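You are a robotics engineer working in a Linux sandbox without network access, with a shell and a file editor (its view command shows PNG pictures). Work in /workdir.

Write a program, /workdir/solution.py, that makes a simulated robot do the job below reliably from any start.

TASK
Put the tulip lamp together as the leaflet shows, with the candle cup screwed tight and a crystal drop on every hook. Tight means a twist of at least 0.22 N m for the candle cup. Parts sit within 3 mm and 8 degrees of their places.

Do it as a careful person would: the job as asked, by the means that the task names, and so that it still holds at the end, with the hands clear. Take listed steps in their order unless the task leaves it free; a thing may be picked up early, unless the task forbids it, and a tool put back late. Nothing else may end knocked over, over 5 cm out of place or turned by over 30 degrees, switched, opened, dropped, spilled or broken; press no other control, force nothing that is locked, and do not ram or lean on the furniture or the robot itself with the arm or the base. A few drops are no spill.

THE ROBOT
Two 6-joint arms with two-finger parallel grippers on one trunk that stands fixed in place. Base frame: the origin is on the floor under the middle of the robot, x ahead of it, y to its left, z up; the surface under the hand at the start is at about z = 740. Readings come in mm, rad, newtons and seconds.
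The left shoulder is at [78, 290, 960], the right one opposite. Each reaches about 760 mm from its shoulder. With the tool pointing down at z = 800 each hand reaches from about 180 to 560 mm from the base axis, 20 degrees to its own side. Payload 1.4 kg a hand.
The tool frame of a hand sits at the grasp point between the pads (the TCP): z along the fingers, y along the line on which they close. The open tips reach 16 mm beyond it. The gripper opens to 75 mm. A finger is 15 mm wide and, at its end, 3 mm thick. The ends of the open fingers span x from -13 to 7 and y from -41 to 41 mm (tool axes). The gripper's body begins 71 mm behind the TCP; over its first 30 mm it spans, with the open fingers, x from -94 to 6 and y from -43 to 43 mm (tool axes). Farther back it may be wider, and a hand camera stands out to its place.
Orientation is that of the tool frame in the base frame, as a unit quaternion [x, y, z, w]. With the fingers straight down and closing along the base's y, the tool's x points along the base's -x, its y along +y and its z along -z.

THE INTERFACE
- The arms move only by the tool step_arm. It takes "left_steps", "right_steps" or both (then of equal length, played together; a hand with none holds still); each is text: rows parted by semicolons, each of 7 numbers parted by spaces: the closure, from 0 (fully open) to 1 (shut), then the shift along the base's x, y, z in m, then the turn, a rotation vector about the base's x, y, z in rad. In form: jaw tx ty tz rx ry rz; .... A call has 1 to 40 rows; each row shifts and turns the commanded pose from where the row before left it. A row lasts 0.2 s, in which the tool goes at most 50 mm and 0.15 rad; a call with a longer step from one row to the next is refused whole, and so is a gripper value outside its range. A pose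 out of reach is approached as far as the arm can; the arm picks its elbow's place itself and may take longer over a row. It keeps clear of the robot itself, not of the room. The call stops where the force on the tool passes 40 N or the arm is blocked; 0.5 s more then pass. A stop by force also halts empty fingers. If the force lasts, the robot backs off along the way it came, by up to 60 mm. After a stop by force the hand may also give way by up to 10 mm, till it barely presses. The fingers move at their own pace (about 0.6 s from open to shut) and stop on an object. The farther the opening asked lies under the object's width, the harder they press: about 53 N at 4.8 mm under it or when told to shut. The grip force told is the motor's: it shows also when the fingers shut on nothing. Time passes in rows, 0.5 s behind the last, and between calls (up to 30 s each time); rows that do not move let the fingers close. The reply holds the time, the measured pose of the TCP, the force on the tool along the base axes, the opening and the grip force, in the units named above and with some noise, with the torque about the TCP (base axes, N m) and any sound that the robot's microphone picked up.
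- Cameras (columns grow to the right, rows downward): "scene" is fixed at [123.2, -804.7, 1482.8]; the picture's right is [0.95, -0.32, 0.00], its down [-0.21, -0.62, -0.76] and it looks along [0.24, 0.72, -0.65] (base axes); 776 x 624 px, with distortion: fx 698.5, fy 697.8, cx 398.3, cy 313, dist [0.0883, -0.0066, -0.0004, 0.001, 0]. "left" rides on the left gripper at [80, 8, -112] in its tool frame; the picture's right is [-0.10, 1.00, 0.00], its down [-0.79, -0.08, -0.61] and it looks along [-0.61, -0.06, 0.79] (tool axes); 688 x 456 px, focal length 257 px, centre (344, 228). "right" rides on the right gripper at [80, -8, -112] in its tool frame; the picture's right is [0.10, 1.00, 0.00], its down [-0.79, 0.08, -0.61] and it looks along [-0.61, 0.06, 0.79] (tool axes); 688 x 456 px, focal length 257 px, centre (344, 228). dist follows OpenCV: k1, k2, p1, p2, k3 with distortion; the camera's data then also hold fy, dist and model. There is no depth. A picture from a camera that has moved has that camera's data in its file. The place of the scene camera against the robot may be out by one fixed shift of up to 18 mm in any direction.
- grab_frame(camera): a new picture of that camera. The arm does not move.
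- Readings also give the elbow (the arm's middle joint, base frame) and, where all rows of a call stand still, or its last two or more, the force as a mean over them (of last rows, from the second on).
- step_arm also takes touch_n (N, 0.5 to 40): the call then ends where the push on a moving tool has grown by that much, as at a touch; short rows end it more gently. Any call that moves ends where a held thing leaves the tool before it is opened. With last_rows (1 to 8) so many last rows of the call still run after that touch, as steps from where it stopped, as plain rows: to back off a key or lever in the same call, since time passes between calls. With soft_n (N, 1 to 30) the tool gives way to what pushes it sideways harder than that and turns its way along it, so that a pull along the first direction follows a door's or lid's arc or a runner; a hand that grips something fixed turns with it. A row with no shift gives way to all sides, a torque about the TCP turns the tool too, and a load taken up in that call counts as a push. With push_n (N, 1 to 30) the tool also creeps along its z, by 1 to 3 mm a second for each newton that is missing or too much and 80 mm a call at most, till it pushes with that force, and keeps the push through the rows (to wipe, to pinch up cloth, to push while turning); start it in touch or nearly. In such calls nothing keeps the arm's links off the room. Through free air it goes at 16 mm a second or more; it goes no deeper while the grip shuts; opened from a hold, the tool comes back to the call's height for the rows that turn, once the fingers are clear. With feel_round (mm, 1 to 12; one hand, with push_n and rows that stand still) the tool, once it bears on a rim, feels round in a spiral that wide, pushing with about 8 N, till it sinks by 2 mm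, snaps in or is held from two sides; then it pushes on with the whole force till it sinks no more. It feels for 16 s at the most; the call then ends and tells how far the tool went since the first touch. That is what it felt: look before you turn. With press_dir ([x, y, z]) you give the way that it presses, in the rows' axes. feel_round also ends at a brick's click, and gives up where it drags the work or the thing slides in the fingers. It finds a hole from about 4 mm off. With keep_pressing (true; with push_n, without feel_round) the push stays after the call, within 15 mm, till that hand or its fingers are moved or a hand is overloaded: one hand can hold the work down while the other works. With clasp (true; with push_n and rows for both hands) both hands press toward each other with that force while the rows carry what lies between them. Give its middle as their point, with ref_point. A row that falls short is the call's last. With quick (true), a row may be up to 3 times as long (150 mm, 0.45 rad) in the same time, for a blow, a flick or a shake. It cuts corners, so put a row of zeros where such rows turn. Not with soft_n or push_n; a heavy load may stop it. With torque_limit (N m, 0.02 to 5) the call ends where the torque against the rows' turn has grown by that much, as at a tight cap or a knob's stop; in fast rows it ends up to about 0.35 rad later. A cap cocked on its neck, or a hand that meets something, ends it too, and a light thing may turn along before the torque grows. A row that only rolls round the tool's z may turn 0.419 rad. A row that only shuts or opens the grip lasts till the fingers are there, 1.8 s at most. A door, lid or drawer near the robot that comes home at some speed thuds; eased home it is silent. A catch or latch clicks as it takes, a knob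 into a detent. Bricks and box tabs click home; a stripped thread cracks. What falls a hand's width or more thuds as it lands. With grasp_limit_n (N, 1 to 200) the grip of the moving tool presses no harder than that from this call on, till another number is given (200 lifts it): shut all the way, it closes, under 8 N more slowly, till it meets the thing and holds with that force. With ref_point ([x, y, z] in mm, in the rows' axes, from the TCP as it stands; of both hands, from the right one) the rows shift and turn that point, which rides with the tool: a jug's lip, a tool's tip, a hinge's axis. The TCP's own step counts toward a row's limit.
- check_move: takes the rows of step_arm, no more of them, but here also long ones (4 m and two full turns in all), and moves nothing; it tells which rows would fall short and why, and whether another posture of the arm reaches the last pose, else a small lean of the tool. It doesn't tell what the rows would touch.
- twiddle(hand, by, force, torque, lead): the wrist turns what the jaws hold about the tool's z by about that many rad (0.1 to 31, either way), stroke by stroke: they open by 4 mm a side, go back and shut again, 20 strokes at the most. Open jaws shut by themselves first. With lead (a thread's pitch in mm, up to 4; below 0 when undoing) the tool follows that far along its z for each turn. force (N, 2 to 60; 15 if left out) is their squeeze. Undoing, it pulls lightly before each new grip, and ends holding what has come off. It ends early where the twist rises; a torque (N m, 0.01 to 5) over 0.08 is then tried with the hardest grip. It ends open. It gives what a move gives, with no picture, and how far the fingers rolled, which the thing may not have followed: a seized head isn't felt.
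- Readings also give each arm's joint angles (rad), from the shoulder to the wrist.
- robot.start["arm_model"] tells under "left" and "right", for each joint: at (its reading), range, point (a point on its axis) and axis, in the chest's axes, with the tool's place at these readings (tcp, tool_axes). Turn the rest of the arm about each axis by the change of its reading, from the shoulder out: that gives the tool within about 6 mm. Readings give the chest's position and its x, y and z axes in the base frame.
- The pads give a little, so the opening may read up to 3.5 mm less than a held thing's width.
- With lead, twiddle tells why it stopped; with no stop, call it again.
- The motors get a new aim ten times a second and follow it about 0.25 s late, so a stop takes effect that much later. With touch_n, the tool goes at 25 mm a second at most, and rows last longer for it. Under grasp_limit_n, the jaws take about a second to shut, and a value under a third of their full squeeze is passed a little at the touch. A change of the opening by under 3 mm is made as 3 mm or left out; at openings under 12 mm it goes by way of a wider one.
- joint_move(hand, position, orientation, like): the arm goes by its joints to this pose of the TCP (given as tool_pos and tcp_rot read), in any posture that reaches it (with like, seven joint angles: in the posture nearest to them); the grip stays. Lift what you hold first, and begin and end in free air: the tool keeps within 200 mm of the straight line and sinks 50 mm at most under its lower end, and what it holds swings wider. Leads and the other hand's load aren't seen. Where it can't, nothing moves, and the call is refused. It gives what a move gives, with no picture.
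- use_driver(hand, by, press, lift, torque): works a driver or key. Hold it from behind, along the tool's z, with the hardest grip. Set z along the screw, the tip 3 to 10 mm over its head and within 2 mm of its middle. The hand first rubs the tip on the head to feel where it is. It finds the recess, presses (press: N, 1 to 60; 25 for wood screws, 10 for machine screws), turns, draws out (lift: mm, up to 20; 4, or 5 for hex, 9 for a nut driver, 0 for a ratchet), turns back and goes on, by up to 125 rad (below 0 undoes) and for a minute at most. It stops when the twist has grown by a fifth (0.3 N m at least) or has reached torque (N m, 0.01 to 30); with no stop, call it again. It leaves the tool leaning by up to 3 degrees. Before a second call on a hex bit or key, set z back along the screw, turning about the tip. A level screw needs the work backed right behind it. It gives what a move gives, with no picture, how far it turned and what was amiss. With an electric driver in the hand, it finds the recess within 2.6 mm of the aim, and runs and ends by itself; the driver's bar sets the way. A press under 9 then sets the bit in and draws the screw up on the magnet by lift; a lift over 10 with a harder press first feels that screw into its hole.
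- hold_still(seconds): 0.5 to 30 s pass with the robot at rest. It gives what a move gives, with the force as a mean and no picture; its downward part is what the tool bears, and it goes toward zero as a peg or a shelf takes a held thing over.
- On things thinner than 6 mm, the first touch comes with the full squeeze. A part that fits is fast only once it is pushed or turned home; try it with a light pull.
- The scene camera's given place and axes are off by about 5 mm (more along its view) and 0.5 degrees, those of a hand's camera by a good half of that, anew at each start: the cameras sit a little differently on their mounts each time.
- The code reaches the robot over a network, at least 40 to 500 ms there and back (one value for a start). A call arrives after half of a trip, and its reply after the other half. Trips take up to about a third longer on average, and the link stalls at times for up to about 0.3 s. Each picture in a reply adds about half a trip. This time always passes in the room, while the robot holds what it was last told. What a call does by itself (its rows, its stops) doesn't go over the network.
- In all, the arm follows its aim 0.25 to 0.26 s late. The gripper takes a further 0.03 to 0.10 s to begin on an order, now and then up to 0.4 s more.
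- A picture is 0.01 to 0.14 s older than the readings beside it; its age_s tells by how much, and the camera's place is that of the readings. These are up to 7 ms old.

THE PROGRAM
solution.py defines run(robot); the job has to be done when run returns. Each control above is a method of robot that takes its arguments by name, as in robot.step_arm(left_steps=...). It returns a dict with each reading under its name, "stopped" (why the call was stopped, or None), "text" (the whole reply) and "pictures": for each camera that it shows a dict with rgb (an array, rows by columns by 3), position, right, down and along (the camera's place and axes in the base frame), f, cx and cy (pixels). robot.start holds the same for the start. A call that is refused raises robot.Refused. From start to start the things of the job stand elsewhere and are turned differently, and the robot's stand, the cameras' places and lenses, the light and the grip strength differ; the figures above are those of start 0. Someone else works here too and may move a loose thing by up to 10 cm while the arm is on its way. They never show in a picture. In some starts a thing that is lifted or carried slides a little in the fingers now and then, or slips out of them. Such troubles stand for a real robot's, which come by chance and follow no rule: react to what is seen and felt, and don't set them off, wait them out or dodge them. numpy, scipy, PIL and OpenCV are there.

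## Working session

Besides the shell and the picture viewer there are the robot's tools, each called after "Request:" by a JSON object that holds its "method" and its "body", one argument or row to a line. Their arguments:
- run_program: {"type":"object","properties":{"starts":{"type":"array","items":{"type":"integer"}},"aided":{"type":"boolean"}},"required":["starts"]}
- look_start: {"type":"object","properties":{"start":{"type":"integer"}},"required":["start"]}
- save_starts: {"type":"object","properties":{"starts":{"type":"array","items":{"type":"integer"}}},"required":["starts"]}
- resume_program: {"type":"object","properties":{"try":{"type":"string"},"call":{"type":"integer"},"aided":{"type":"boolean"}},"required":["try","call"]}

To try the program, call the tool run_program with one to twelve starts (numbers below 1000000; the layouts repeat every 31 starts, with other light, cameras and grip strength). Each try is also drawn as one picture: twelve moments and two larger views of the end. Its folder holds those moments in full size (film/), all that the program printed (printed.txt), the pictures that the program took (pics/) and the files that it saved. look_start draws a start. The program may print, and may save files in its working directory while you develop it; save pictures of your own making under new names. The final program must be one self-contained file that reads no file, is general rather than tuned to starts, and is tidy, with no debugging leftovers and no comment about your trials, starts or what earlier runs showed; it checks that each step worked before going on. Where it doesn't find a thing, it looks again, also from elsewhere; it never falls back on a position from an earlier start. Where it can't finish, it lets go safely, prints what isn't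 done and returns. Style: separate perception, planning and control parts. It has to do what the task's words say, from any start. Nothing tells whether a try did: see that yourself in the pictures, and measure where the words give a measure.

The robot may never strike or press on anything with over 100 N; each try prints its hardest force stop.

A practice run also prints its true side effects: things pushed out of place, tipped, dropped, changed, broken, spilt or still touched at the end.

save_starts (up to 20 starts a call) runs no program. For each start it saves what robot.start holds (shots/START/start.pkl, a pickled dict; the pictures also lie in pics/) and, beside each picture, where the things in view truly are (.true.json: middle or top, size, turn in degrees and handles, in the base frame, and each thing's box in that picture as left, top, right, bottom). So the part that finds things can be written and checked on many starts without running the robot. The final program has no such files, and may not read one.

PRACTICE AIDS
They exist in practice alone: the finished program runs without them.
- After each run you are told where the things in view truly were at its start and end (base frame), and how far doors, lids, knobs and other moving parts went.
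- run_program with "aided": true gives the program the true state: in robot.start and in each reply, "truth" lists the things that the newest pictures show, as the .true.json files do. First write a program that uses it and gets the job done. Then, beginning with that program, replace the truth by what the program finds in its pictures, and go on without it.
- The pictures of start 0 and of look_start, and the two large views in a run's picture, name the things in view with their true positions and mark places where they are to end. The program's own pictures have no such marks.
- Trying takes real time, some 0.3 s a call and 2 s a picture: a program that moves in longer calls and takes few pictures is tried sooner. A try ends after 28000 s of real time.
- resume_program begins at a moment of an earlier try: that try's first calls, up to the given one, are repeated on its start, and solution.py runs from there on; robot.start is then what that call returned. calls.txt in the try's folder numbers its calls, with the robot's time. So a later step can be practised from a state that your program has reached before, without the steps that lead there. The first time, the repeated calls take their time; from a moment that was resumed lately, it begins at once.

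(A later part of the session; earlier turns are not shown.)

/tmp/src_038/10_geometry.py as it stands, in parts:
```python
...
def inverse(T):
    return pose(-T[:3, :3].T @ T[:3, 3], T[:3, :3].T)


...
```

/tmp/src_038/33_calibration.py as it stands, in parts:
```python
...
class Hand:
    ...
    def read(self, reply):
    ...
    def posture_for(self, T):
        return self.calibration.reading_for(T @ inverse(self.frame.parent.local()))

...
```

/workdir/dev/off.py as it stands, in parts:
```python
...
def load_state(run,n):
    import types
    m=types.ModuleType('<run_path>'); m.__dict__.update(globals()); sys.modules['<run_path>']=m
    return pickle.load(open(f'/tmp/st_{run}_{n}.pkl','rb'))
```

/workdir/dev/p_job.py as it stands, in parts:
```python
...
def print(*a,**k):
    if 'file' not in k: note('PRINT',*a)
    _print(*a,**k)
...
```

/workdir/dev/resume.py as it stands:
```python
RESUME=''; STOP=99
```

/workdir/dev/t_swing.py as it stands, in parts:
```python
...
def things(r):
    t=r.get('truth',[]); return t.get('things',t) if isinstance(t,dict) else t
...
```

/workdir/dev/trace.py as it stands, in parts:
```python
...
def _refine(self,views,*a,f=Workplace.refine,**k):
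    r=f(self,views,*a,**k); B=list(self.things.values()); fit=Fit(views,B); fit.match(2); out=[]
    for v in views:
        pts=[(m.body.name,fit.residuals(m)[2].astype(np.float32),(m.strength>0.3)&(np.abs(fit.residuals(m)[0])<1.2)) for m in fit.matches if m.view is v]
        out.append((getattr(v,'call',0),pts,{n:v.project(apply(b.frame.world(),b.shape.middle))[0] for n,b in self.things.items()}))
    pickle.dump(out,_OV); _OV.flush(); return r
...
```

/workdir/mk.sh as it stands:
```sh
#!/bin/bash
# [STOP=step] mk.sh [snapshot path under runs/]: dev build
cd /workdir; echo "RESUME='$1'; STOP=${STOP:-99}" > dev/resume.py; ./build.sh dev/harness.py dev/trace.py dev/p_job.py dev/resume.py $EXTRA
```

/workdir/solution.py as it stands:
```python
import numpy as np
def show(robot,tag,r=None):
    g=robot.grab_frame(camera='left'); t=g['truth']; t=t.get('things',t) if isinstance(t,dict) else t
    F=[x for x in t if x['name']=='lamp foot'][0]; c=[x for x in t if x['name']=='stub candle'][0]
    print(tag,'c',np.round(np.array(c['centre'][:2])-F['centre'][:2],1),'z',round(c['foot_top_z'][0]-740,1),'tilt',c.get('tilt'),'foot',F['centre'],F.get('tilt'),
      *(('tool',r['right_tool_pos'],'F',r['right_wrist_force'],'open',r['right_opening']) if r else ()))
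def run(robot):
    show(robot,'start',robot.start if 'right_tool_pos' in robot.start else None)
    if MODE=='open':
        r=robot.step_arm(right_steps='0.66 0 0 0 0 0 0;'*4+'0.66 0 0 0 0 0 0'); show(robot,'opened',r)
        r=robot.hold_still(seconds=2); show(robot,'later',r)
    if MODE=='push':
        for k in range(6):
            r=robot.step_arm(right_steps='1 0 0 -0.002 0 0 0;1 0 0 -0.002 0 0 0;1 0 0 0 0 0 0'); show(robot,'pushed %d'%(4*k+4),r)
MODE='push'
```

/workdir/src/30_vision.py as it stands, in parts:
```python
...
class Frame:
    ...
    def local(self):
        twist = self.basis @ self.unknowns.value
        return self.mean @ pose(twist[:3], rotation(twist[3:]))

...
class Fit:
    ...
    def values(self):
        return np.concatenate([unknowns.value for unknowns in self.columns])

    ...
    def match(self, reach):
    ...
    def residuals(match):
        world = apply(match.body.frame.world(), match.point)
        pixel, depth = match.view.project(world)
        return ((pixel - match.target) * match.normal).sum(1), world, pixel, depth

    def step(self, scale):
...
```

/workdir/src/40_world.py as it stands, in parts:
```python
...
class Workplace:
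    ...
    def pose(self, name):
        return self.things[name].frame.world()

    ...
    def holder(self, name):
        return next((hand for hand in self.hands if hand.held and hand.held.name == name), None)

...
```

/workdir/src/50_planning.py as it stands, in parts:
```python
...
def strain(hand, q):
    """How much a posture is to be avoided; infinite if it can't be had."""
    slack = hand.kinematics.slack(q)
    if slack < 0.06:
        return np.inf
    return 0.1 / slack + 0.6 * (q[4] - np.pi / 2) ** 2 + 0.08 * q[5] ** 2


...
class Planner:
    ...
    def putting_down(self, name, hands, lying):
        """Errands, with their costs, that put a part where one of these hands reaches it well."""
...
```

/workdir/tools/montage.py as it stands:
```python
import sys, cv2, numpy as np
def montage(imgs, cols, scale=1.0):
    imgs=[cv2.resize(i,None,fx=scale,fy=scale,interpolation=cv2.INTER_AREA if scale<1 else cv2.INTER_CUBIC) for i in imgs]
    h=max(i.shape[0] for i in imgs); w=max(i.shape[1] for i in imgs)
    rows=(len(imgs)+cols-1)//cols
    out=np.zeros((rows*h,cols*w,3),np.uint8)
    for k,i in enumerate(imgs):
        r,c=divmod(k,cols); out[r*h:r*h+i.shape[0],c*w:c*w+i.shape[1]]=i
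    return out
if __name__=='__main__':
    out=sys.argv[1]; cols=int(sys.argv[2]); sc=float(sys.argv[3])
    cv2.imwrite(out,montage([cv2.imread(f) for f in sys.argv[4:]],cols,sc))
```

```bash
cd /workdir; ./mk.sh; python3 dev/replay.py 042_start167 413 416; cat > /tmp/c.py <<'EOF'
exec(open('/workdir/dev/off.py').read())
for n in (413,416):
    A,V=load_state('042_start167',n); P=A.place; views=V[-2:]
    def z(): return np.round((inverse(P.pose('foot'))@P.pose('candle'))[:3,3],1)
    print(n,'before',z(), 'cup',(inverse(P.pose('foot'))@P.pose('cup'))[:3,3])
    bodies=list(P.things.values()); fit=Fit(views,bodies,P.belief)
    for reach in (9,5,3,2):
        fit.match(reach)
        for m in fit.matches:
            if m.body.name=='candle':
                e=fit.residuals(m)[0]; k=(m.point[:,2]<0.1)|(m.point[:,2]>71.9)
                print('   ',reach,len(e),[(tuple(np.round(p)),round(x,1),round(s,1)) for p,x,s in zip(m.point[k],e[k],m.strength[k])])
        for scale in (0.5,0.3,0.2): fit.step(max(scale*reach,.5))
        print(reach,z())
EOF
python3 /tmp/c.py 2>&1 | sed 's/np.float64//g;s/np.float32//g' | cut -c1-400
```

```text
2942 solution.py
saved
413 before [ -0.3  -0.2 177. ] cup [ -0.95  -0.22 139.96]
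    9 25 []
    9 67 [(((-7.0), (4.0), (74.0)), (-4.4), (1.0)), (((-7.0), (3.0), (75.0)), (-7.9), (1.0)), (((-6.0), (3.0), (76.0)), (0.0), (0.1)), (((-5.0), (2.0), (77.0)), (-0.1), (0.1)), (((-4.0), (2.0), (78.0)), (-0.2), (0.1)), (((-3.0), (1.0), (79.0)), (-0.3), (0.1)), (((8.0), (-1.0), (74.0)), (-2.4), (1.0)), (((7.0), (-1.0), (75.0)), (-5.4), (1.0)), (((6.0), (-1.0), (76.0)), (-8.5), (1.0)), (((5.0), (-0.
9 [ -0.3  -0.5 181.2]
    5 35 [(((10.0), (2.0), (0.0)), (-2.0), (1.0)), (((9.0), (5.0), (0.0)), (-2.6), (1.0)), (((7.0), (7.0), (0.0)), (-3.3), (1.0)), (((4.0), (9.0), (0.0)), (0.6), (0.7)), (((-2.0), (-10.0), (0.0)), (-0.8), (0.3)), (((1.0), (-10.0), (0.0)), (-2.1), (1.0)), (((4.0), (-9.0), (0.0)), (-0.9), (1.0)), (((7.0), (-7.0), (0.0)), (-0.5), (1.0)), (((9.0), (-5.0), (0.0)), (-1.5), (1.0)), (((10.0), (-2.0), (0.0
    5 83 [(((-7.0), (4.0), (74.0)), (4.2), (0.1)), (((-6.0), (4.0), (75.0)), (4.0), (0.1)), (((-5.0), (3.0), (76.0)), (4.0), (0.1)), (((-5.0), (3.0), (77.0)), (3.7), (0.1)), (((-4.0), (2.0), (78.0)), (4.1), (0.1)), (((-3.0), (1.0), (79.0)), (-3.6), (0.1)), (((8.0), (-1.0), (74.0)), (-2.9), (1.0)), (((7.0), (-0.0), (75.0)), (4.1), (0.1)), (((6.0), (-0.0), (76.0)), (4.0), (0.1)), (((5.0), (-0.0), (7
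5 [ -0.1  -0.4 180.5]
    3 35 [(((10.0), (2.0), (0.0)), (-1.0), (1.0)), (((9.0), (5.0), (0.0)), (-1.5), (1.0)), (((7.0), (7.0), (0.0)), (-2.3), (1.0)), (((4.0), (9.0), (0.0)), (0.5), (0.3)), (((-2.0), (-10.0), (0.0)), (-0.4), (0.9)), (((1.0), (-10.0), (0.0)), (-1.4), (1.0)), (((4.0), (-9.0), (0.0)), (-0.0), (1.0)), (((7.0), (-7.0), (0.0)), (0.4), (1.0)), (((9.0), (-5.0), (0.0)), (-0.5), (1.0)), (((10.0), (-2.0), (0.0)
    3 84 [(((-7.0), (4.0), (74.0)), (2.8), (0.0)), (((-6.0), (3.0), (75.0)), (0.0), (0.0)), (((-6.0), (3.0), (76.0)), (-0.0), (0.0)), (((-5.0), (2.0), (77.0)), (-0.1), (0.0)), (((-4.0), (2.0), (78.0)), (-0.1), (0.0)), (((-3.0), (1.0), (79.0)), (0.9), (0.0)), (((8.0), (-1.0), (74.0)), (-2.1), (1.0)), (((7.0), (-1.0), (75.0)), (-0.6), (0.0)), (((6.0), (-0.0), (76.0)), (2.8), (0.0)), (((5.0), (-0.0),
3 [ -0.2  -0.4 180. ]
    2 32 [(((10.0), (2.0), (0.0)), (-0.5), (1.0)), (((9.0), (5.0), (0.0)), (-1.0), (1.0)), (((7.0), (7.0), (0.0)), (-1.7), (1.0)), (((4.0), (9.0), (0.0)), (-0.6), (0.3)), (((9.0), (-5.0), (0.0)), (-0.0), (1.0)), (((10.0), (-2.0), (0.0)), (-0.2), (1.0))]
    2 85 [(((-7.0), (4.0), (74.0)), (-0.8), (0.0)), (((-6.0), (3.0), (75.0)), (1.8), (0.0)), (((-6.0), (3.0), (76.0)), (-1.7), (0.0)), (((-5.0), (2.0), (77.0)), (-0.5), (0.0)), (((-4.0), (2.0), (78.0)), (-0.6), (0.0)), (((-3.0), (1.0), (79.0)), (0.1), (0.0)), (((8.0), (-1.0), (74.0)), (1.8), (0.0)), (((7.0), (-1.0), (75.0)), (-1.0), (0.0)), (((6.0), (-0.0), (76.0)), (-0.4), (0.0)), (((5.0), (-0.0)
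2 [ -0.2  -0.4 179.7]
416 before [  1.    1.6 178.2] cup [ -0.95  -0.22 139.93]
    9 28 [(((1.0), (-10.0), (0.0)), (1.4), (1.0)), (((4.0), (-9.0), (0.0)), (1.5), (1.0)), (((7.0), (-7.0), (0.0)), (1.9), (1.0))]
    9 70 [(((-7.0), (4.0), (74.0)), (-5.4), (1.0)), (((-6.0), (3.0), (75.0)), (-7.7), (0.9)), (((-6.0), (3.0), (76.0)), (2.2), (0.1)), (((-5.0), (2.0), (77.0)), (2.1), (0.1)), (((-4.0), (2.0), (78.0)), (-2.0), (0.1)), (((-3.0), (1.0), (79.0)), (-1.4), (0.3)), (((8.0), (-1.0), (74.0)), (-2.3), (1.0)), (((7.0), (-1.0), (75.0)), (-5.4), (1.0)), (((6.0), (-0.0), (76.0)), (-0.5), (0.3)), (((5.0), (-0.0
9 [ -0.4  -0.5 179.7]
    5 28 [(((10.0), (2.0), (0.0)), (-0.0), (1.0)), (((9.0), (5.0), (0.0)), (-0.4), (1.0)), (((7.0), (7.0), (0.0)), (-1.0), (1.0)), (((4.0), (9.0), (0.0)), (-3.0), (1.0))]
    5 83 [(((-7.0), (4.0), (74.0)), (2.4), (0.0)), (((-6.0), (4.0), (75.0)), (-1.1), (0.0)), (((-5.0), (3.0), (76.0)), (-3.8), (0.1)), (((-4.0), (3.0), (77.0)), (0.9), (0.1)), (((-4.0), (2.0), (78.0)), (1.6), (0.3)), (((-3.0), (2.0), (79.0)), (-0.6), (0.1)), (((8.0), (-0.0), (74.0)), (-2.7), (1.0)), (((7.0), (-0.0), (75.0)), (-0.8), (0.3)), (((6.0), (-0.0), (76.0)), (-1.0), (0.0)), (((5.0), (-0.0)
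5 [ -0.4  -0.6 179.3]
    3 27 [(((7.0), (7.0), (0.0)), (-0.6), (1.0)), (((4.0), (9.0), (0.0)), (0.1), (0.6))]
    3 83 [(((-7.0), (4.0), (74.0)), (1.9), (0.0)), (((-6.0), (4.0), (75.0)), (-1.8), (0.1)), (((-5.0), (3.0), (76.0)), (-0.6), (0.0)), (((-4.0), (3.0), (77.0)), (0.5), (0.1)), (((-4.0), (2.0), (78.0)), (1.0), (0.3)), (((-3.0), (2.0), (79.0)), (-1.3), (0.1)), (((8.0), (-0.0), (74.0)), (-2.5), (1.0)), (((7.0), (-0.0), (75.0)), (-0.3), (0.3)), (((6.0), (-0.0), (76.0)), (-0.6), (0.2)), (((5.0), (-0.0)
3 [ -0.3  -0.6 179.3]
    2 26 [(((7.0), (7.0), (0.0)), (-0.6), (1.0)), (((4.0), (9.0), (0.0)), (-0.0), (0.6))]
    2 83 [(((-7.0), (4.0), (74.0)), (0.7), (0.0)), (((-6.0), (4.0), (75.0)), (-1.4), (0.1)), (((-5.0), (3.0), (76.0)), (-0.3), (0.0)), (((-4.0), (3.0), (77.0)), (0.7), (0.1)), (((-4.0), (2.0), (78.0)), (1.3), (0.3)), (((-3.0), (2.0), (79.0)), (-0.9), (0.1)), (((8.0), (-0.0), (74.0)), (0.8), (0.1)), (((7.0), (-0.0), (75.0)), (-0.2), (0.3)), (((6.0), (-0.0), (76.0)), (-0.6), (0.1)), (((5.0), (-0.0),
2 [ -0.2  -0.5 179.3]
```

```bash
cd /workdir; cat src/50_planning.py
```

```text
# ======================================================================
# Planning: room to move
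# ======================================================================

AMPLE = 30.0                    # gaps wider than this are all the same
ARM_GUARD, TRUNK_GUARD = 36.0, 8.0      # what the robot itself keeps between its parts
RAISING = np.array([0, -1.0, 0.15, 0.6, 0, 0])      # a change of posture that lifts the hand


def gap(a, b, guard=0.0):
    """The gap between two solids, each a shape with its pose, less a guard."""
    (shape_a, T_a), (shape_b, T_b), ample = a, b, AMPLE + guard
    least = np.linalg.norm(apply(T_a, shape_a.middle) - apply(T_b, shape_b.middle)) - shape_a.size - shape_b.size
    if least < ample:
        a_in_b = inverse(T_b) @ T_a
        least = shape_b.distance(apply(a_in_b, shape_a.middle)[None], np.inf)[0] - shape_a.size
        if least < ample:
            least = min(shape_b.distance(apply(a_in_b, shape_a.cloud), ample).min(),
                        shape_a.distance(apply(inverse(a_in_b), shape_b.cloud), ample).min())
    return least - guard


def height_over_table(solid):
    shape, T = solid
    return (shape.cloud @ T[2, :3]).min() + T[2, 3] - TABLE_Z


def load_of(hand):
    """What a hand holds, as a shape with its pose in the tool frame."""
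    return hand.held and (hand.held.shape, hand.held.frame.local())


def arm_solids(hand, q, opening, load=None):
    """The fingers, palm, camera, wrist, forearm, upper arm and, if any, the load."""
    T = hand.tool_at(q)
    links = hand.kinematics.link_solids(hand.calibration.true_joints(q))[::-1]
    return ([(finger_shape(round(opening)), T), (PALM, T), (STALK, T)] + links
            + ([(load[0], T @ load[1])] if load else []))


def present_solids(hand):
    return arm_solids(hand, hand.q, hand.opening, load_of(hand))


class Clearance:
    """Measures how far one arm, with its load, keeps from everything else.

    The fingers may touch the things in `felt`, the load those in `met`; both may brush those in `grazed`.
    """

    def __init__(self, place, hand, opening, load=None, felt=(), met=(), grazed=(), absent=(), other_arm=()):
        self.hand, self.opening, self.load = hand, opening, load
        self.felt, self.met, self.grazed, self.other_arm = felt, met, grazed, list(other_arm)
        self.things = {name: (body.shape, body.frame.world()) for name, body in place.things.items()
                       if name not in absent and all(body is not each.held for each in place.hands)}

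    def gaps(self, q):
        for k, solid in enumerate(arm_solids(self.hand, q, self.opening, self.load)):
            for name in ["table", *self.things]:
                if name not in (self.felt if k == 0 else self.met if k == 6 else ()):
                    width = height_over_table(solid) if name == "table" else gap(solid, self.things[name])
                    if width < -2 or k not in (0, 6) or name not in self.grazed:
                        yield width
            yield from (gap(solid, other, ARM_GUARD) for other in self.other_arm)
            yield from (gap(solid, (part, np.eye(4)), TRUNK_GUARD) for part in TRUNK if k not in (4, 5))

    def __call__(self, q, needed=-np.inf):
        """The least gap at a posture; the search ends at one under `needed`."""
        least = AMPLE
        for width in self.gaps(q):
            least = min(least, width)
            if least < needed:
                break
        return least

    def least(self, postures, needed):
        least = AMPLE
        for q in postures:
            least = least if least < needed else min(least, self(q, needed))
        return least


def joint_distance(a, b):
    return np.linalg.norm((b - a) * (1.3, 1.3, 1.0, 0.7, 0.6, 0.35))


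def densified(corners, step=0.045):
    """The postures along straight pieces in joint space, without the first."""
    return [q for a, b in zip(corners, corners[1:]) for q in np.linspace(a, b, int(joint_distance(a, b) / step) + 2)[1:]]


def straight(start, end, step=8.0):
    """The poses along the straight way from one to another, without the first."""
    d = difference(start, end)
    count = int(max(np.linalg.norm(d[:3]), 100 * np.linalg.norm(d[3:])) / step) + 1
    return [blend(start, end, k / count) for k in range(1, count + 1)]


def detour(is_free, start, goal):
    """The corners of a way that is found by growing a random tree from either end, or None."""
    dice, trees = np.random.default_rng(0), [[[start]], [[goal]]]
    for count in range(70):
        target = (start + dice.uniform() * (goal - start) + dice.uniform(0, 0.6) * RAISING
                  + dice.normal(0, (0.3, 0.25, 0.3, 0.4, 0.4, 0.3)))
        for tree in trees[::1 if count % 2 else -1]:
            branch = min(tree, key=lambda corners: joint_distance(corners[-1], target))
            tree.append(branch + list(takewhile(is_free, densified([branch[-1], target])))[-1:])
            target = tree[-1][-1]
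        if joint_distance(trees[0][-1][-1], trees[1][-1][-1]) < 1e-6:
            corners = trees[0][-1] + trees[1][-1][-2::-1]
            for k in range(len(corners) - 2, 0, -1):
                if all(map(is_free, densified([corners[k - 1], corners[k + 1]]))):
                    del corners[k]
            return corners
    return None


def route(clearance, goal):
    """A free way from the present posture to another, or None. It may be as tight as its ends only near them."""
    start = clearance.hand.q
    ends = [(q, clearance(q) - 1.5) for q in (start, goal)]
    plain = [[]] + [vias for lift in (0.12, 0.25, 0.45) for vias in (
        [goal + lift * RAISING], [start + lift * RAISING], [start + lift * RAISING, goal + lift * RAISING])]

    def is_free(margin, q):
        needed = min(margin, *(room + 25 * joint_distance(q, end) for end, room in ends))
        return clearance.hand.kinematics.slack(q) > 0 and clearance(q, needed) >= needed
    for margin in (22, 12, 6):
        for vias in plain:
            path = densified([start] + vias + [goal])
            if all(is_free(margin, q) for q in path[2::3] + path[0::3] + path[1::3]):
                return path
        corners = margin < 22 and detour(partial(is_free, margin), start, goal)
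        if corners:
            return densified(corners)
    return None


def strain(hand, q):
    """How much a posture is to be avoided; infinite if it can't be had."""
    slack = hand.kinematics.slack(q)
    if slack < 0.06:
        return np.inf
    return 0.1 / slack + 0.6 * (q[4] - np.pi / 2) ** 2 + 0.08 * q[5] ** 2


def crowding(least_gap, needed=3.0):
    return np.inf if least_gap < needed else 8 / least_gap


def crampedness(room):
    return (np.maximum(130 - room, 0) / 45) ** 2


def cheapest(candidates, surcharge):
    """The best of some (cost, item) pairs, once a surcharge is added, which is worked out for promising ones only."""
    best_cost, best = np.inf, None
    for cost, item in sorted(candidates, key=lambda candidate: candidate[0]):
        if cost + 0.5 >= best_cost:
            break
        cost += surcharge(item)
        if cost < best_cost:
            best_cost, best = cost, item
    return best_cost, best


# ======================================================================
# Planning: where to take hold and how to put down
# ======================================================================

# The tool's pose on an upright part, the fingers' opening before and at the grip, a cost,
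# and by how much the closing fingers tip the part over toward the hand.
Hold = namedtuple("Hold", "tool opening width cost scoop", defaults=[np.eye(4)])
Pick = namedtuple("Pick", "hand hold tool")         # the tool's pose is in the part's frame
Way = namedtuple("Way", "cost start goal")          # two poses between which a part goes straight to its place
Errand = namedtuple("Errand", "name ways met")      # a part, the ways to its place, and what it may touch there
STANDOFF = 50.0
CUP_GRIP = 28.0                                     # the height at which the fingers hold the cup


def hold_on_axis(height, tilt, pad=(0, 0, 0), aside=0):
    """The tool pose that has this point between the pads on the part's axis."""
    return pose(UP * height, tool_axes(aside * DEG, tilt * DEG)) @ pose(-np.array(pad, float))


def pinch_on_rim(swing, side):
    """The tool pose that has the shade's flared lip between the pads, swung in the plane of that lip."""
    flare = rotation([0, -SHADE_FLARE, 0]) @ np.diag([-1.0, 1, -1]) @ rotation(UP * side * 90 * DEG)
    return pose((-SHADE_LIP[0], 0, SHADE_LIP[1]), flare @ rotation([0, swing * DEG, 0])) @ pose((-swing / 20, 0, -9.5))


def rim_holds():
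    """Pinches of the shade's lip. Swung any farther, the broad back of the inner finger would ride on the rim."""
    return [Hold(pinch_on_rim(swing, side), 26, 5, 0.5 * (swing / 30) ** 2) for swing in (0, 15, 30, -25) for side in (1, -1)]


def holds_of(kind):
    if kind == "foot":
        return [Hold(hold_on_axis(122, tilt), 45, 7.8, abs(tilt - 25) / 60) for tilt in (0, 15, 30, 45, 60, 70)]
    if kind == "stem":
        return [Hold(hold_on_axis(56, tilt, (0, 0, 4)), 68, 37.5, abs(tilt - 40) / 50) for tilt in (15, 30, 40, 50, 60, 68)]
    if kind == "dish":
        return [Hold(hold_on_axis(6.5, tilt, (tilt / 14, 0, 12.5)), 48, 32, tilt / 60) for tilt in (0, 10, 20, 30, 40, 50)]
    if kind == "cup":
        return [Hold(hold_on_axis(CUP_GRIP, tilt, (0, 0, 7)), 75, 55, tilt / 30) for tilt in (0, 15, 30, 45, 55)]
    if kind == "candle":
        return [Hold(hold_on_axis(52, tilt, (0, 0, 4)), 48, 20, abs(tilt - 35) / 50) for tilt in (15, 25, 35, 45, 55, 65)]
    if kind == "drop":
        return [Hold(hold_on_axis(38, tilt, (0, 0, 7), aside), 30, 14.5, abs(tilt - 55) / 20 + abs(aside) / 25)
                for tilt in (34, 41, 48, 55) for aside in (0, 15, -15, 30, -30, 45, -45)]
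    return rim_holds()


def far_holds_of(kind):
    """Holds that don't suit the lamp, but are good for fetching a part nearer or for turning it."""
    if kind == "drop":
        return [Hold(hold_on_axis(38, tilt, (0, 0, 7), aside + 22.5), 30, 14.5, tilt / 60)
                for tilt in (0, 15, 30) for aside in (0, 45, 90, 135)]
    if kind == "dish":
        return [Hold(shifted(hold_on_axis(6.5, tilt, (2, 0, 11.5)), (-HOOK[1, 0] - 1, 0, 0)), 24, 2.4, 2 + tilt / 60)
                for tilt in (40, 48)]
    if kind == "shade":
        pinches = [(pinch_on_rim(0, side), -side * scoop * DEG) for side in (1, -1) for scoop in (14, 26, 38)]
        return [Hold(tool @ scoop, 30, 5, 2 + 3 * abs(angle), scoop) for tool, angle in pinches
                for scoop in [turned(np.eye(4), (angle, 0, 0), np.array([0, 0, 9.5]))]]
    return []


def fallen_holds_of(kind):
    """Holds for a part that has fallen over. Narrow, shallow ones let the hand lean sideways."""
    height, width, fits = {"stem": (56, 37.5, [(58, 6), (46, 11.5)]), "candle": (45, 20, [(36, 9.5), (27, 12)]),
                           "cup": (CUP_GRIP, 55, [(72, 7)]), "shade": (9, 44, [(64, 4)]),
                           "drop": (35, 14.5, [(27, 10.5), (21, 11.5)])}[kind]
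    tilts = {"cup": range(-150, 151, 15), "shade": (-150, -135, -120, -105, -90, -75, 120, 135, 150)}.get(
        kind, (-130, -120, -110, -100, -90, -80, -70, -60, -40, 50, 58, 66, 74, 82, 90, 98, 106, 114, 122, 132))
    asides = (22.5, -22.5, 67.5, -67.5) if kind == "drop" else (0,)
    holds = [Hold(hold_on_axis(height, tilt, (0, 0, depth), aside), opening, width, 12 / (opening - width))
             for (opening, depth), tilt, aside in product(fits, tilts, asides)]
    return holds + rim_holds() * (kind == "shade")


def backed_off(tool, distance=STANDOFF):
    return shifted(tool, -distance * tool[:3, 2])


def drawn_back(hand, tool, distance=STANDOFF):
    """The tool backed off, and tilted outward if the arm is too short for that."""
    tool = backed_off(tool, distance)
    axis = unit(np.cross(tool[:3, 3] - hand.base(), UP))
    for tilt in np.linspace(0, distance / 150, 6):
        tilted = turned(tool, tilt * axis, tool[:3, 3])
        if hand.kinematics.slack(hand.posture_for(tilted)) > 0.05:
            return tilted
    return tool


def drawn_in(hand, tool):
    """The tool moved toward the arm's base, if the arm is too short for it as it is."""
    nearer = [shifted(tool, distance * unit((hand.base() - tool[:3, 3]) * (1, 1, 0))) for distance in range(0, 41, 4)]
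    return next((T for T in nearer if hand.kinematics.slack(hand.posture_for(T)) > 0.02), tool)


def on_cup(T, hold, turn):
    return upright(T[0, 3], T[1, 3], turn, T[2, 3]) @ hold.tool


def longest_run(flags):
    """The indices of the longest unbroken stretch of true flags that lie on a circle."""
    best, run = [], []
    for k in list(range(len(flags))) * 2:
        run = (run + [k])[-len(flags):] if flags[k] else []
        best = max(best, run, key=len)
    return best


def share_hidden(eye, points, solids):
    return np.any([shape.hides(apply(inverse(T), eye), apply(inverse(T), points)) for shape, T in solids], axis=0).mean()


def spaced(spots, costs, count, spacing=40.0):
    """The cheapest places that keep a distance from each other, as (cost, place) pairs."""
    kept = []
    for k in np.argsort(costs):
        if len(kept) < count and all(np.linalg.norm(spots[k] - other) > spacing for _, other in kept):
            kept.append((costs[k], spots[k]))
    return kept


class Planner:
    """Chooses holds, places and viewpoints."""

    def __init__(self, place):
        self.place = place

    # ---- errands

    @staticmethod
    def lowered(name, goal, rise, met=(), turns=range(0, 360, 10)):
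        goals = [goal @ upright(0, 0, turn * DEG, 0) for turn in turns]
        return Errand(name, [Way(0, shifted(each, rise * UP), each) for each in goals], met)

    def onto_table(self, name, spot):
        return self.lowered(name, upright(*spot[:2]), 30)

    def onto_lamp(self, name):
        goal = self.place.pose("foot") @ pose(SEATS[name] * UP)
        return self.lowered(name, goal, TOPS[name] + 18 - SEATS[name], self.place.family("foot"))

    @staticmethod
    def onto_hook(name, hooks):
        attitudes = [((twist / 9) ** 2 + tip / 8, rotation([0, tip * DEG, 0]) @ rotation(UP * (turn + twist) * DEG))
                     for turn in (0, 180) for twist in (0, -5, 5, -14, 14) for tip in (0, 7, 14)]
        return Errand(name, [Way(cost, at_hook(hook, attitude, HOOK[2] + (22, 1)), at_hook(hook, attitude))
                             for hook in hooks for cost, attitude in attitudes], ["dish"])

    def putting_down(self, name, hands, lying):
        """Errands, with their costs, that put a part where one of these hands reaches it well."""
        place, kind = self.place, kind_of(name)
        spots, room, reaches = self.free_spots(name)
        reach = np.min([reaches[place.hands.index(hand)] for hand in hands], axis=0)
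        spots = spaced(spots, np.abs(reach - 410) / 60 + crampedness(room), 10)
        if kind == "drop":
            errands = [(abs(turn) / 30, self.lowered(name, place.pose("rack") @ hole, 30, ["rack"], (turn, turn + 180)))
                       for hole in place.free_holes(name) for turn in (0, 20, -20, 40, -40, 65, -65, 90)]
        else:
            errands = [(cost, self.onto_table(name, spot)) for cost, spot in spots]
        return errands + [(cost + 3, self.lowered(name, upright(*spot[:2], turn * DEG) @ resting(kind, tilt), 30))
                          for tilt in FALLEN.get(kind, [])[:lying] for cost, spot in spots[:4] for turn in range(0, 360, 45)]

    def aside(self, hand):
        """The handiest errand that rids a hand of what it holds, or None."""
        return cheapest(self.putting_down(hand.held.name, [hand], True),
                        lambda errand: self.put(errand, hand, hand.held.frame.local(), hand.hold.opening)[0])[1]

    def fetching(self, name, making_way_for=None):
        """The errand that brings a part to where it is best taken anew for the lamp, or None."""
        fallen, holds = rest_tilt(name, self.place.pose(name)) > 0, self.holds_for(name, far=True)

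        def surcharge(errand):
            cost, later = self.pick(errand, holds)[0], self.supposing(name, errand.ways[0].goal)
            if cost == np.inf or making_way_for and not later.can_lift(making_way_for):
                return np.inf
            return max(cost + min(later.pick_to_fit(name)[0], 30 if fallen else np.inf) - 9, 0)
        return cheapest(self.putting_down(name, self.place.hands, fallen), surcharge)[1]

    def clearing(self, name):
        """The errand that takes away a loose part which keeps the hands from this one, or None."""
        loose_parts = [other for other in SEATS if other != name and self.place.things[other].frame.parent is None]
        errands = (self.fetching(other, name) for other in loose_parts if self.without([other]).can_lift(name))
        return next(filter(None, errands), None)

    def rise_to_clear(self, name):
        """How far to lift a part so that it is free of the table, the rack or the lamp."""
        T = self.place.pose(name)
        offset = (T - self.place.pose("foot"))[:3, 3]
        if name in TOPS and np.hypot(*offset[:2]) < 25:
            return max(TOPS[name] + 18 - offset[2], 1)
        wanted = 47 if lean(T) > 1 else 32
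        return np.clip(wanted + 5 - height_over_table((self.place.things[name].shape, T)), 1, wanted)

    def way_out(self, name):
        """The poses through which a held part gets free of the hook, or of whatever else it is at."""
        place, T = self.place, self.place.pose(name)
        if kind_of(name) == "drop":
            hook = place.hook(place.hook_near(T))
            eye = apply(inverse(hook) @ T, EYE_HEIGHT * UP)[::2]
            if np.linalg.norm(eye - HOOK[1]) < 20:
                along = [HOOK[1]] * bool(eye[0] < HOOK[1, 0] + 3) + [HOOK[2] + (2, 1)]
                points = along if place.is_threaded(name) else [(HOOK[2, 0] + 12, eye[1])]
                return [at_hook(hook, (inverse(hook) @ T)[:3, :3], point) for point in points + [HOOK[2] + (22, 1)]]
        return [shifted(T, self.rise_to_clear(name) * UP)]

    # ---- taking and putting

    def holds_for(self, name, far=False):
        kind = kind_of(name)
        return fallen_holds_of(kind) if rest_tilt(name, self.place.pose(name)) else holds_of(kind) + far_holds_of(kind) * far

    def pick(self, errand, holds=None):
        """The best way to take a part for an errand, with its cost."""
        place, name, T = self.place, errand.name, self.place.pose(errand.name)
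        candidates, later, grazed = [], {}, ["table"] + ["rack"] * (rest_tilt(name, T) > 0)
        for hand, hold in product(place.hands, holds or self.holds_for(name)):
            step = 180 if kind_of(name) == "drop" else 60 if hold.width < 3 else 10
            for turn in range(0, 360, step):
                tool = upright(0, 0, turn * DEG, 0) @ hold.tool
                candidates.append((strain(hand, hand.posture_for(T @ tool)) + hold.cost, Pick(hand, hold, tool)))

        def surcharge(pick):
            hand, hold, tool = pick.hand, pick.hold, T @ pick.tool
            if later.get((hand, id(hold))) == np.inf:
                return np.inf
            clearance = Clearance(place, hand, hold.opening, felt=[name], grazed=grazed)
            postures = [hand.posture_for(each) for each in (tool, drawn_back(hand, tool, 25), drawn_back(hand, tool))]
            if min(hand.kinematics.slack(q) for q in postures + [hand.posture_for(shifted(tool, 30 * UP))]) < 0.03:
                return np.inf
            cost = crowding(clearance.least(postures, 3)) + self.drawbacks(name, hand, tool)
            if cost < np.inf and errand.ways and (hand, id(hold)) not in later:
                later[hand, id(hold)] = self.put(errand, hand, hold.scoop @ inverse(hold.tool), hold.opening)[0] - 0.3
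            return cost + later.get((hand, id(hold)), 0)
        return cheapest(candidates, surcharge)

    def drawbacks(self, name, hand, tool):
        """The cost of the trunk hiding a part from the hand that nears it, and of like approaches having failed."""
        points = apply(self.place.pose(name), self.place.things[name].shape.cloud[::7])
        hidden = max(share_hidden(apply(backed_off(tool, way), CAMERA_PLACE), points, TRUNK_SCREENS[:1]) for way in (0, STANDOFF))
        failures = [difference(tool, failed) for whose, failed in self.place.failed_approaches if whose is hand]
        return 6 * hidden + 2.5 * sum(np.linalg.norm(d[:3]) < 25 and np.linalg.norm(d[3:]) < 25 * DEG for d in failures)

    def put(self, errand, hand, grip, opening):
        """The best way for a part that has the pose `grip` in the hand, with its cost."""
        load, back = (self.place.things[errand.name].shape, grip), inverse(grip)
        clearance = Clearance(self.place, hand, opening, load, met=errand.met, grazed=["table"], absent=[errand.name])

        def postures(way):
            return [hand.posture_for(T @ back) for T in (way.goal, way.start)]
        ahead = [way for way in errand.ways if (way.goal - way.start)[:3, 3] @ (way.goal @ back)[:3, 2] > 0
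                 and strain(hand, hand.posture_for(way.goal @ back)) < np.inf]
        return cheapest([(way.cost + max(strain(hand, q) for q in postures(way)), way) for way in ahead],
                        lambda way: crowding(clearance.least(postures(way), 2), 2))

    def turning(self, wanted):
        """A hand and hold that turn the cup clockwise, with the turn to begin at and the longest stroke."""
        T, step = self.place.pose("cup"), 10 * DEG
        candidates = []
        for hand, hold in product(self.place.hands, holds_of("cup")):
            postures = [hand.posture_for(on_cup(T, hold, k * step)) for k in range(36)]
            run = longest_run([strain(hand, q) < 2.2 for q in postures])
            if len(run) > 3:
                candidates.append((hold.cost + max(wanted / step / len(run), 1), (hand, hold, postures, run)))

        def surcharge(candidate):
            hand, hold, postures, run = candidate
            clearance = Clearance(self.place, hand, hold.opening, felt=["cup"])
            before, run[:] = len(run), longest_run([k in run and clearance(postures[k], 6) >= 6 for k in range(36)])
            return max(wanted / step / len(run), 1) - max(wanted / step / before, 1) if len(run) > 3 else np.inf
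        best = cheapest(candidates, surcharge)[1]
        if best is None:
            return None
        hand, hold, _, run = best
        stroke = min(wanted, (len(run) - 1) * step)
        return hand, hold, run[0] * step + ((len(run) - 1) * step + stroke) / 2, stroke

    def without(self, names):
        """A planner for the workplace as it would be without these things."""
        place = self.place.imagined()
        for name in names:
            del place.things[name]
        return Planner(place)

    def bare(self):
        return self.without(self.place.carried_by("dish"))

    def can_lift(self, name):
        return self.pick(Errand(name, [], ()), self.holds_for(name, far=True))[1] is not None

    def pick_to_fit(self, name):
        """The best way to take a part for the lamp, with its cost, were the lamp turned to suit."""
        if kind_of(name) != "drop":
            return self.pick(self.onto_lamp(name))
        return self.bare().pick(self.onto_hook(name, [self.place.hook(0, turn * DEG) for turn in range(0, 360, 20)]))

    def next_drop(self):
        """Of the drops that don't hang yet, the nearest one that can be taken, else the nearest, with the cost."""
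        names = sorted(self.place.unhung(), key=lambda name: self.place.pose(name)[0, 3])
        costs = ((name, self.pick_to_fit(name)[0]) for name in names)
        return next((each for each in costs if each[1] < np.inf), (names[0], np.inf))

    def turn_for(self, name):
        """How far to turn the lamp clockwise, so that a free hook suits the way in which a drop can be taken."""
        place, pick, bare, step = self.place, self.pick_to_fit(name)[1], self.bare(), 10 * DEG
        costs = np.array([bare.put(self.onto_hook(name, [place.hook(0, k * step)]), pick.hand, inverse(pick.hold.tool),
                                   pick.hold.opening)[0] for k in range(36)])
        ease = np.maximum(costs.min() + 1.0 - costs, 0) ** 0.5
        gains = [sum(ease[(6 * number - k) % 36] for number in place.free_hooks()) for k in range(36)]
        return 0.0 if gains[0] > 0.4 else (2 + np.argmax((gains - np.arange(36) / 30)[2:])) * step

    def viewpoint(self, hand, points, beside, keep_off=(), across=None, slope=0.0):
        """A posture from which a hand's camera sees these points well: looking down by `slope`, across a line of sight."""
        place, target = self.place, np.mean(points, axis=0)
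        mount = hand.calibration.mount.local()
        clearance = Clearance(place, hand, hand.opening, load_of(hand), other_arm=beside + list(keep_off))
        screens = list(clearance.things.values()) + beside + TRUNK_SCREENS
        eyes = [target + distance * (np.cos(rise) * level(azimuth) + np.sin(rise) * UP) for distance in (170, 220, 290)
                for rise in slope + np.array([8, 22, 40]) * DEG for azimuth in np.arange(0, 360, 15) * DEG]
        tools = [pose(eye, tool_axes(heading(target - eye) + aside * DEG, tilt * DEG)) @ pose(-mount[:3, 3])
                 for eye in eyes if np.hypot(*(eye - hand.base())[:2]) < 520
                 for aside, tilt in product((-32, 0, 32), (10, 30, 50, 70))]

        def cost_of(tool):
            camera = tool @ mount
            local = apply(inverse(camera), points)
            slopes = np.abs(local[:, :2]) / np.maximum(local[:, 2:], 1)
            if (slopes > (1.1, 0.75)).any():
                return np.inf
            sight = target - camera[:3, 3]
            alike = 0 if across is None else (unit(sight * (1, 1, 0)) @ unit(across * (1, 1, 0))) ** 2
            return np.linalg.norm(sight) / 100 + 3 * alike + 1.5 * (unit(sight)[2] + 1.5 * slope) ** 2 + 0.5 * slopes.max()
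        options = [(cost_of(tool), tool) for tool in tools]
        options = [(cost, hand.posture_for(tool)) for cost, tool in options if cost < np.inf]
        candidates = [(cost + strain(hand, q), q) for cost, q in options] + [(cost_of(hand.tool()) - 0.6, hand.q)]

        def surcharge(q):
            tool = hand.tool_at(q)
            eye, own = apply(tool, mount[:3, 3]), [(finger_shape(round(hand.opening), 3), tool), (PALM, tool)]
            flanks = np.vstack([points + width * unit(np.cross(target - eye, UP)) for width in (-32, 32)])
            hidden = share_hidden(eye, points + 22 * unit(eye - points), screens + own)
            return np.inf if hidden > 0.7 else 5 * hidden + 4 * share_hidden(eye, flanks, own) + crowding(clearance(q, 14), 14)
        return cheapest([each for each in candidates if each[0] < np.inf], surcharge)[1]

    # ---- places on the table

    def free_spots(self, name):
        """Places on the table with room for a thing, the room that each has, and how far it is from each arm."""
        place, grid = self.place, Grid((260, -420), (620, 421), 15.0)
        cloud = place.things[name].shape.cloud
        radius, room = np.hypot(*cloud[:, :2].T).max(), np.full(len(grid.points), 150.0)
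        for other, body in place.things.items():
            if other not in place.family(name) and all(body is not hand.held for hand in place.hands):
                local = inverse(body.frame.world())
                for z in (5, 35, 110):
                    room = np.minimum(room, body.shape.distance(apply(local, grid.points + z * UP), 150))
        good = (room > radius + 8) & (place.table.margin(grid.points) > min(radius, 60) + 12)
        spots = grid.points[good]
        return spots, room[good], np.array([np.hypot(*(spots - hand.base())[:, :2].T) for hand in place.hands])

    def supposing(self, name, T):
        """A planner for the workplace as it would be with a thing resting there."""
        place = self.place.imagined()
        place.attach(name, None, T, loose(0, 0))
        return Planner(place)

    def lamp_spot(self):
        """Where to build: within one hand's reach from above and the other's from the side, with room."""
        spots, room, reaches = self.free_spots("foot")
        near, far = np.sort(reaches, axis=0)
        to_rack = reaches[np.argmin([np.linalg.norm(hand.base() - self.place.pose("rack")[:3, 3]) for hand in self.place.hands])]
        costs = (np.maximum(near - 385, 0) / 50 + np.maximum(near - 480, 0) / 10 + np.maximum(300 - near, 0) / 40
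                 + np.maximum(far - 540, 0) / 50 + np.maximum(450 - to_rack, 0) / 15 + crampedness(room))

        def surcharge(spot):
            moving = self.pick(self.onto_table("foot", spot))[0]
            return np.inf if moving == np.inf else self.supposing("foot", upright(*spot[:2])).hindrance()
        return cheapest(spaced(spots, costs, 10), surcharge)[1]

    def hindrance(self):
        """Build the lamp in thought, and add up the costs of the steps that aren't easy."""
        place, total = self.place, 0.0
        for name in ("stem", "dish", "cup", "candle", "shade"):
            total += np.clip(self.pick_to_fit(name)[0] - 4, 0, 6)
            place.attach(name, place.things["foot"].frame, pose(SEATS[name] * UP), loose(0, 0))
            if name == "cup":
                total += 20 * (self.turning(210 * DEG) is None)
                total += np.clip(self.next_drop()[1] - 6, 0, 12)
        return total
```

```bash
cd /workdir; cat runs/042_start167/printed.txt; grep -n "!!" runs/042_start167/log.txt | cut -c1-160; tail -12 runs/042_start167/log.txt | cut -c1-220
```

```text
Trouble: the candle doesn't go on
Trouble: the candle doesn't go on
Trouble: the candle doesn't go on
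Trouble: the candle doesn't go on
Trouble: the candle doesn't go on
Trouble: there is nowhere to put the candle
Not done: put the candle in
Trouble: there is nowhere to put the candle
Trouble: there is nowhere to put the candle
570: 496  1030s  332c   !! enter the candle doesn't go on
571: 496  1030s  332c  !! fit the candle doesn't go on
671: 599  1147s  358c   !! enter the candle doesn't go on
672: 599  1147s  358c  !! fit the candle doesn't go on
765: 694  1256s  381c   !! enter the candle doesn't go on
766: 694  1256s  381c  !! fit the candle doesn't go on
862: 793  1363s  401c   !! enter the candle doesn't go on
863: 793  1363s  401c  !! fit the candle doesn't go on
963: 896  1472s  421c   !! enter the candle doesn't go on
964: 896  1472s  421c  !! fit the candle doesn't go on
982: 905  1487s  428c    !! put_aside there is nowhere to put the candle
983: 905  1487s  428c   !! bring there is nowhere to put the candle
984: 905  1487s  428c  !! fit there is nowhere to put the candle
992: 907  1495s  429c   !! put_aside there is nowhere to put the candle
993: 907  1495s  429c  !! leave there is nowhere to put the candle
1004: 911  1500s  430c   !! put_aside there is nowhere to put the candle
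1005: 911  1500s  430c  !! leave there is nowhere to put the candle
 907  1495s  429c recover None
 907  1495s  429c  back_out
 908  1496s  429c   jaws L (75,) -> 74.8
 909  1498s  429c   follow R miss[ 0.2 -0.3 -0.5] q[-1 -1  5 -6  0  1] bias[ 2 -8  7 -5  3 10] load[9 6 1 0] F[-1 -1  0] 
 909  1498s  429c leave
 909  1498s  429c  back_out
 910  1499s  429c   jaws L (75,) -> 74.8
 911  1500s  429c   follow R miss[ 0.1 -0.3  0.3] q[ 0 -1  1 -1  0  0] bias[ 2 -8  7 -5  3 10] load[9 6 1 0] F[-2 -2 -1] 
 911  1500s  429c  put_aside R
 911  1500s  430c   !! put_aside there is nowhere to put the candle
 911  1500s  430c  !! leave there is nowhere to put the candle
 911  1500s  430c PRINT Trouble: there is nowhere to put the candle
```

```bash
cd /workdir; sed -n 964,983p runs/042_start167/log.txt | cut -c1-220; python3 dev/replay.py 042_start167 905; cat > /tmp/c.py <<'EOF'
exec(open('/workdir/dev/off.py').read())
A,V=load_state('042_start167',905); P=A.place; h=P.holder('candle')
g=h.held.frame.local(); print(np.round(g,2), np.round(inverse(h.hold.tool),2))
print('tool tilt',np.degrees(np.arccos(-inverse(g)[2,2])))
for c,e in A.planner.putting_down('candle',[h],True)[:18]:
    w=e.ways[0]; back=inverse(g)
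    ah=[w for w in e.ways if (w.goal - w.start)[:3, 3] @ (w.goal @ back)[:3, 2] > 0]
    print(round(c,1),np.round(w.goal[:3,3]),len(ah),min([strain(h,h.posture_for(w.goal@back)) for w in ah],default=None),A.planner.put(e,h,g,h.hold.opening)[0])
EOF
python3 /tmp/c.py
```

```text
 896  1472s  421c  !! fit the candle doesn't go on
 896  1472s  421c PRINT Trouble: the candle doesn't go on
 896  1472s  421c recover candle
 896  1472s  421c  back_out
 897  1474s  421c   jaws L (75,) -> 74.8
 898  1476s  421c   follow R miss[-1.1  1.5  1.7] q[  3   4  -1 -13  -2  -1] bias[ 3 -8  6 -6  2  9] load[10  8  5  0] F[ 0  0 -2] 
 900  1476s  421c  look LR fo:75/900 di:79/531 cu:74/251 ca:78/142 ho:78/46 | candle[  2.1   1.8 195.7] lean1.2 TRUE c[3. 3.] z197.0 t1 ft0
 900  1476s  421c  seek foot
 900  1476s  422c   park L
 901  1480s  422c    follow L miss[-0.9  0.1 -0.3] q[-4 -2  2  1 -3 -6] bias[ 1 -1  3 -2  1  1] load[0 0 0 0] F[ 0 -1  0] 
 902  1487s  423c   follow R miss[-0.4 -2.9 -2.1] q[-4  1  4  3  2  2] bias[ 2 -8  7 -5  3 10] load[9 6 1 0] F[ 0  0 -2] 
 905  1487s  427c    search foot True [425. 114.]
 905  1487s  427c   relocate foot True [425. 114. 740.]
 905  1487s  428c fit candle
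 905  1487s  428c  bring candle
 905  1487s  428c   make_handy candle
 905  1487s  428c   pick_up candle
 905  1487s  428c   put_aside R
 905  1487s  428c    !! put_aside there is nowhere to put the candle
 905  1487s  428c   !! bring there is nowhere to put the candle
saved
[[-0.04 -0.1  -0.99 54.41]
 [ 0.94 -0.35 -0.    0.35]
 [-0.35 -0.93  0.11 -6.12]
 [ 0.    0.    0.    1.  ]] [[-0.57  0.   -0.82 42.6 ]
 [ 0.    1.    0.    0.  ]
 [ 0.82  0.   -0.57 33.83]
 [ 0.    0.    0.    1.  ]]
tool tilt 96.26028293634285
0.7 [395. -60. 740.] 0 None inf
1.1 [440. -75. 740.] 0 None inf
1.1 [350. -45. 740.] 0 None inf
1.2 [290.   0. 740.] 0 None inf
1.3 [ 530. -420.  740.] 0 None inf
1.4 [290. -45. 740.] 0 None inf
1.4 [ 545. -375.  740.] 0 None inf
1.5 [290.  45. 740.] 0 None inf
1.5 [485. -75. 740.] 0 None inf
1.6 [ 560. -330.  740.] 0 None inf
3.7 [355. -60. 748.] 18 0.18905138133266983 inf
3.7 [367. -88. 748.] 18 0.18527040783310045 inf
3.7 [ 395. -100.  748.] 18 0.2008177858388233 inf
3.7 [423. -88. 748.] 18 0.4411068609526271 inf
3.7 [435. -60. 748.] 18 inf inf
3.7 [423. -32. 748.] 18 inf inf
3.7 [395. -20. 748.] 18 1.4402737503931613 inf
3.7 [367. -32. 748.] 18 0.26872894048996154 inf
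```

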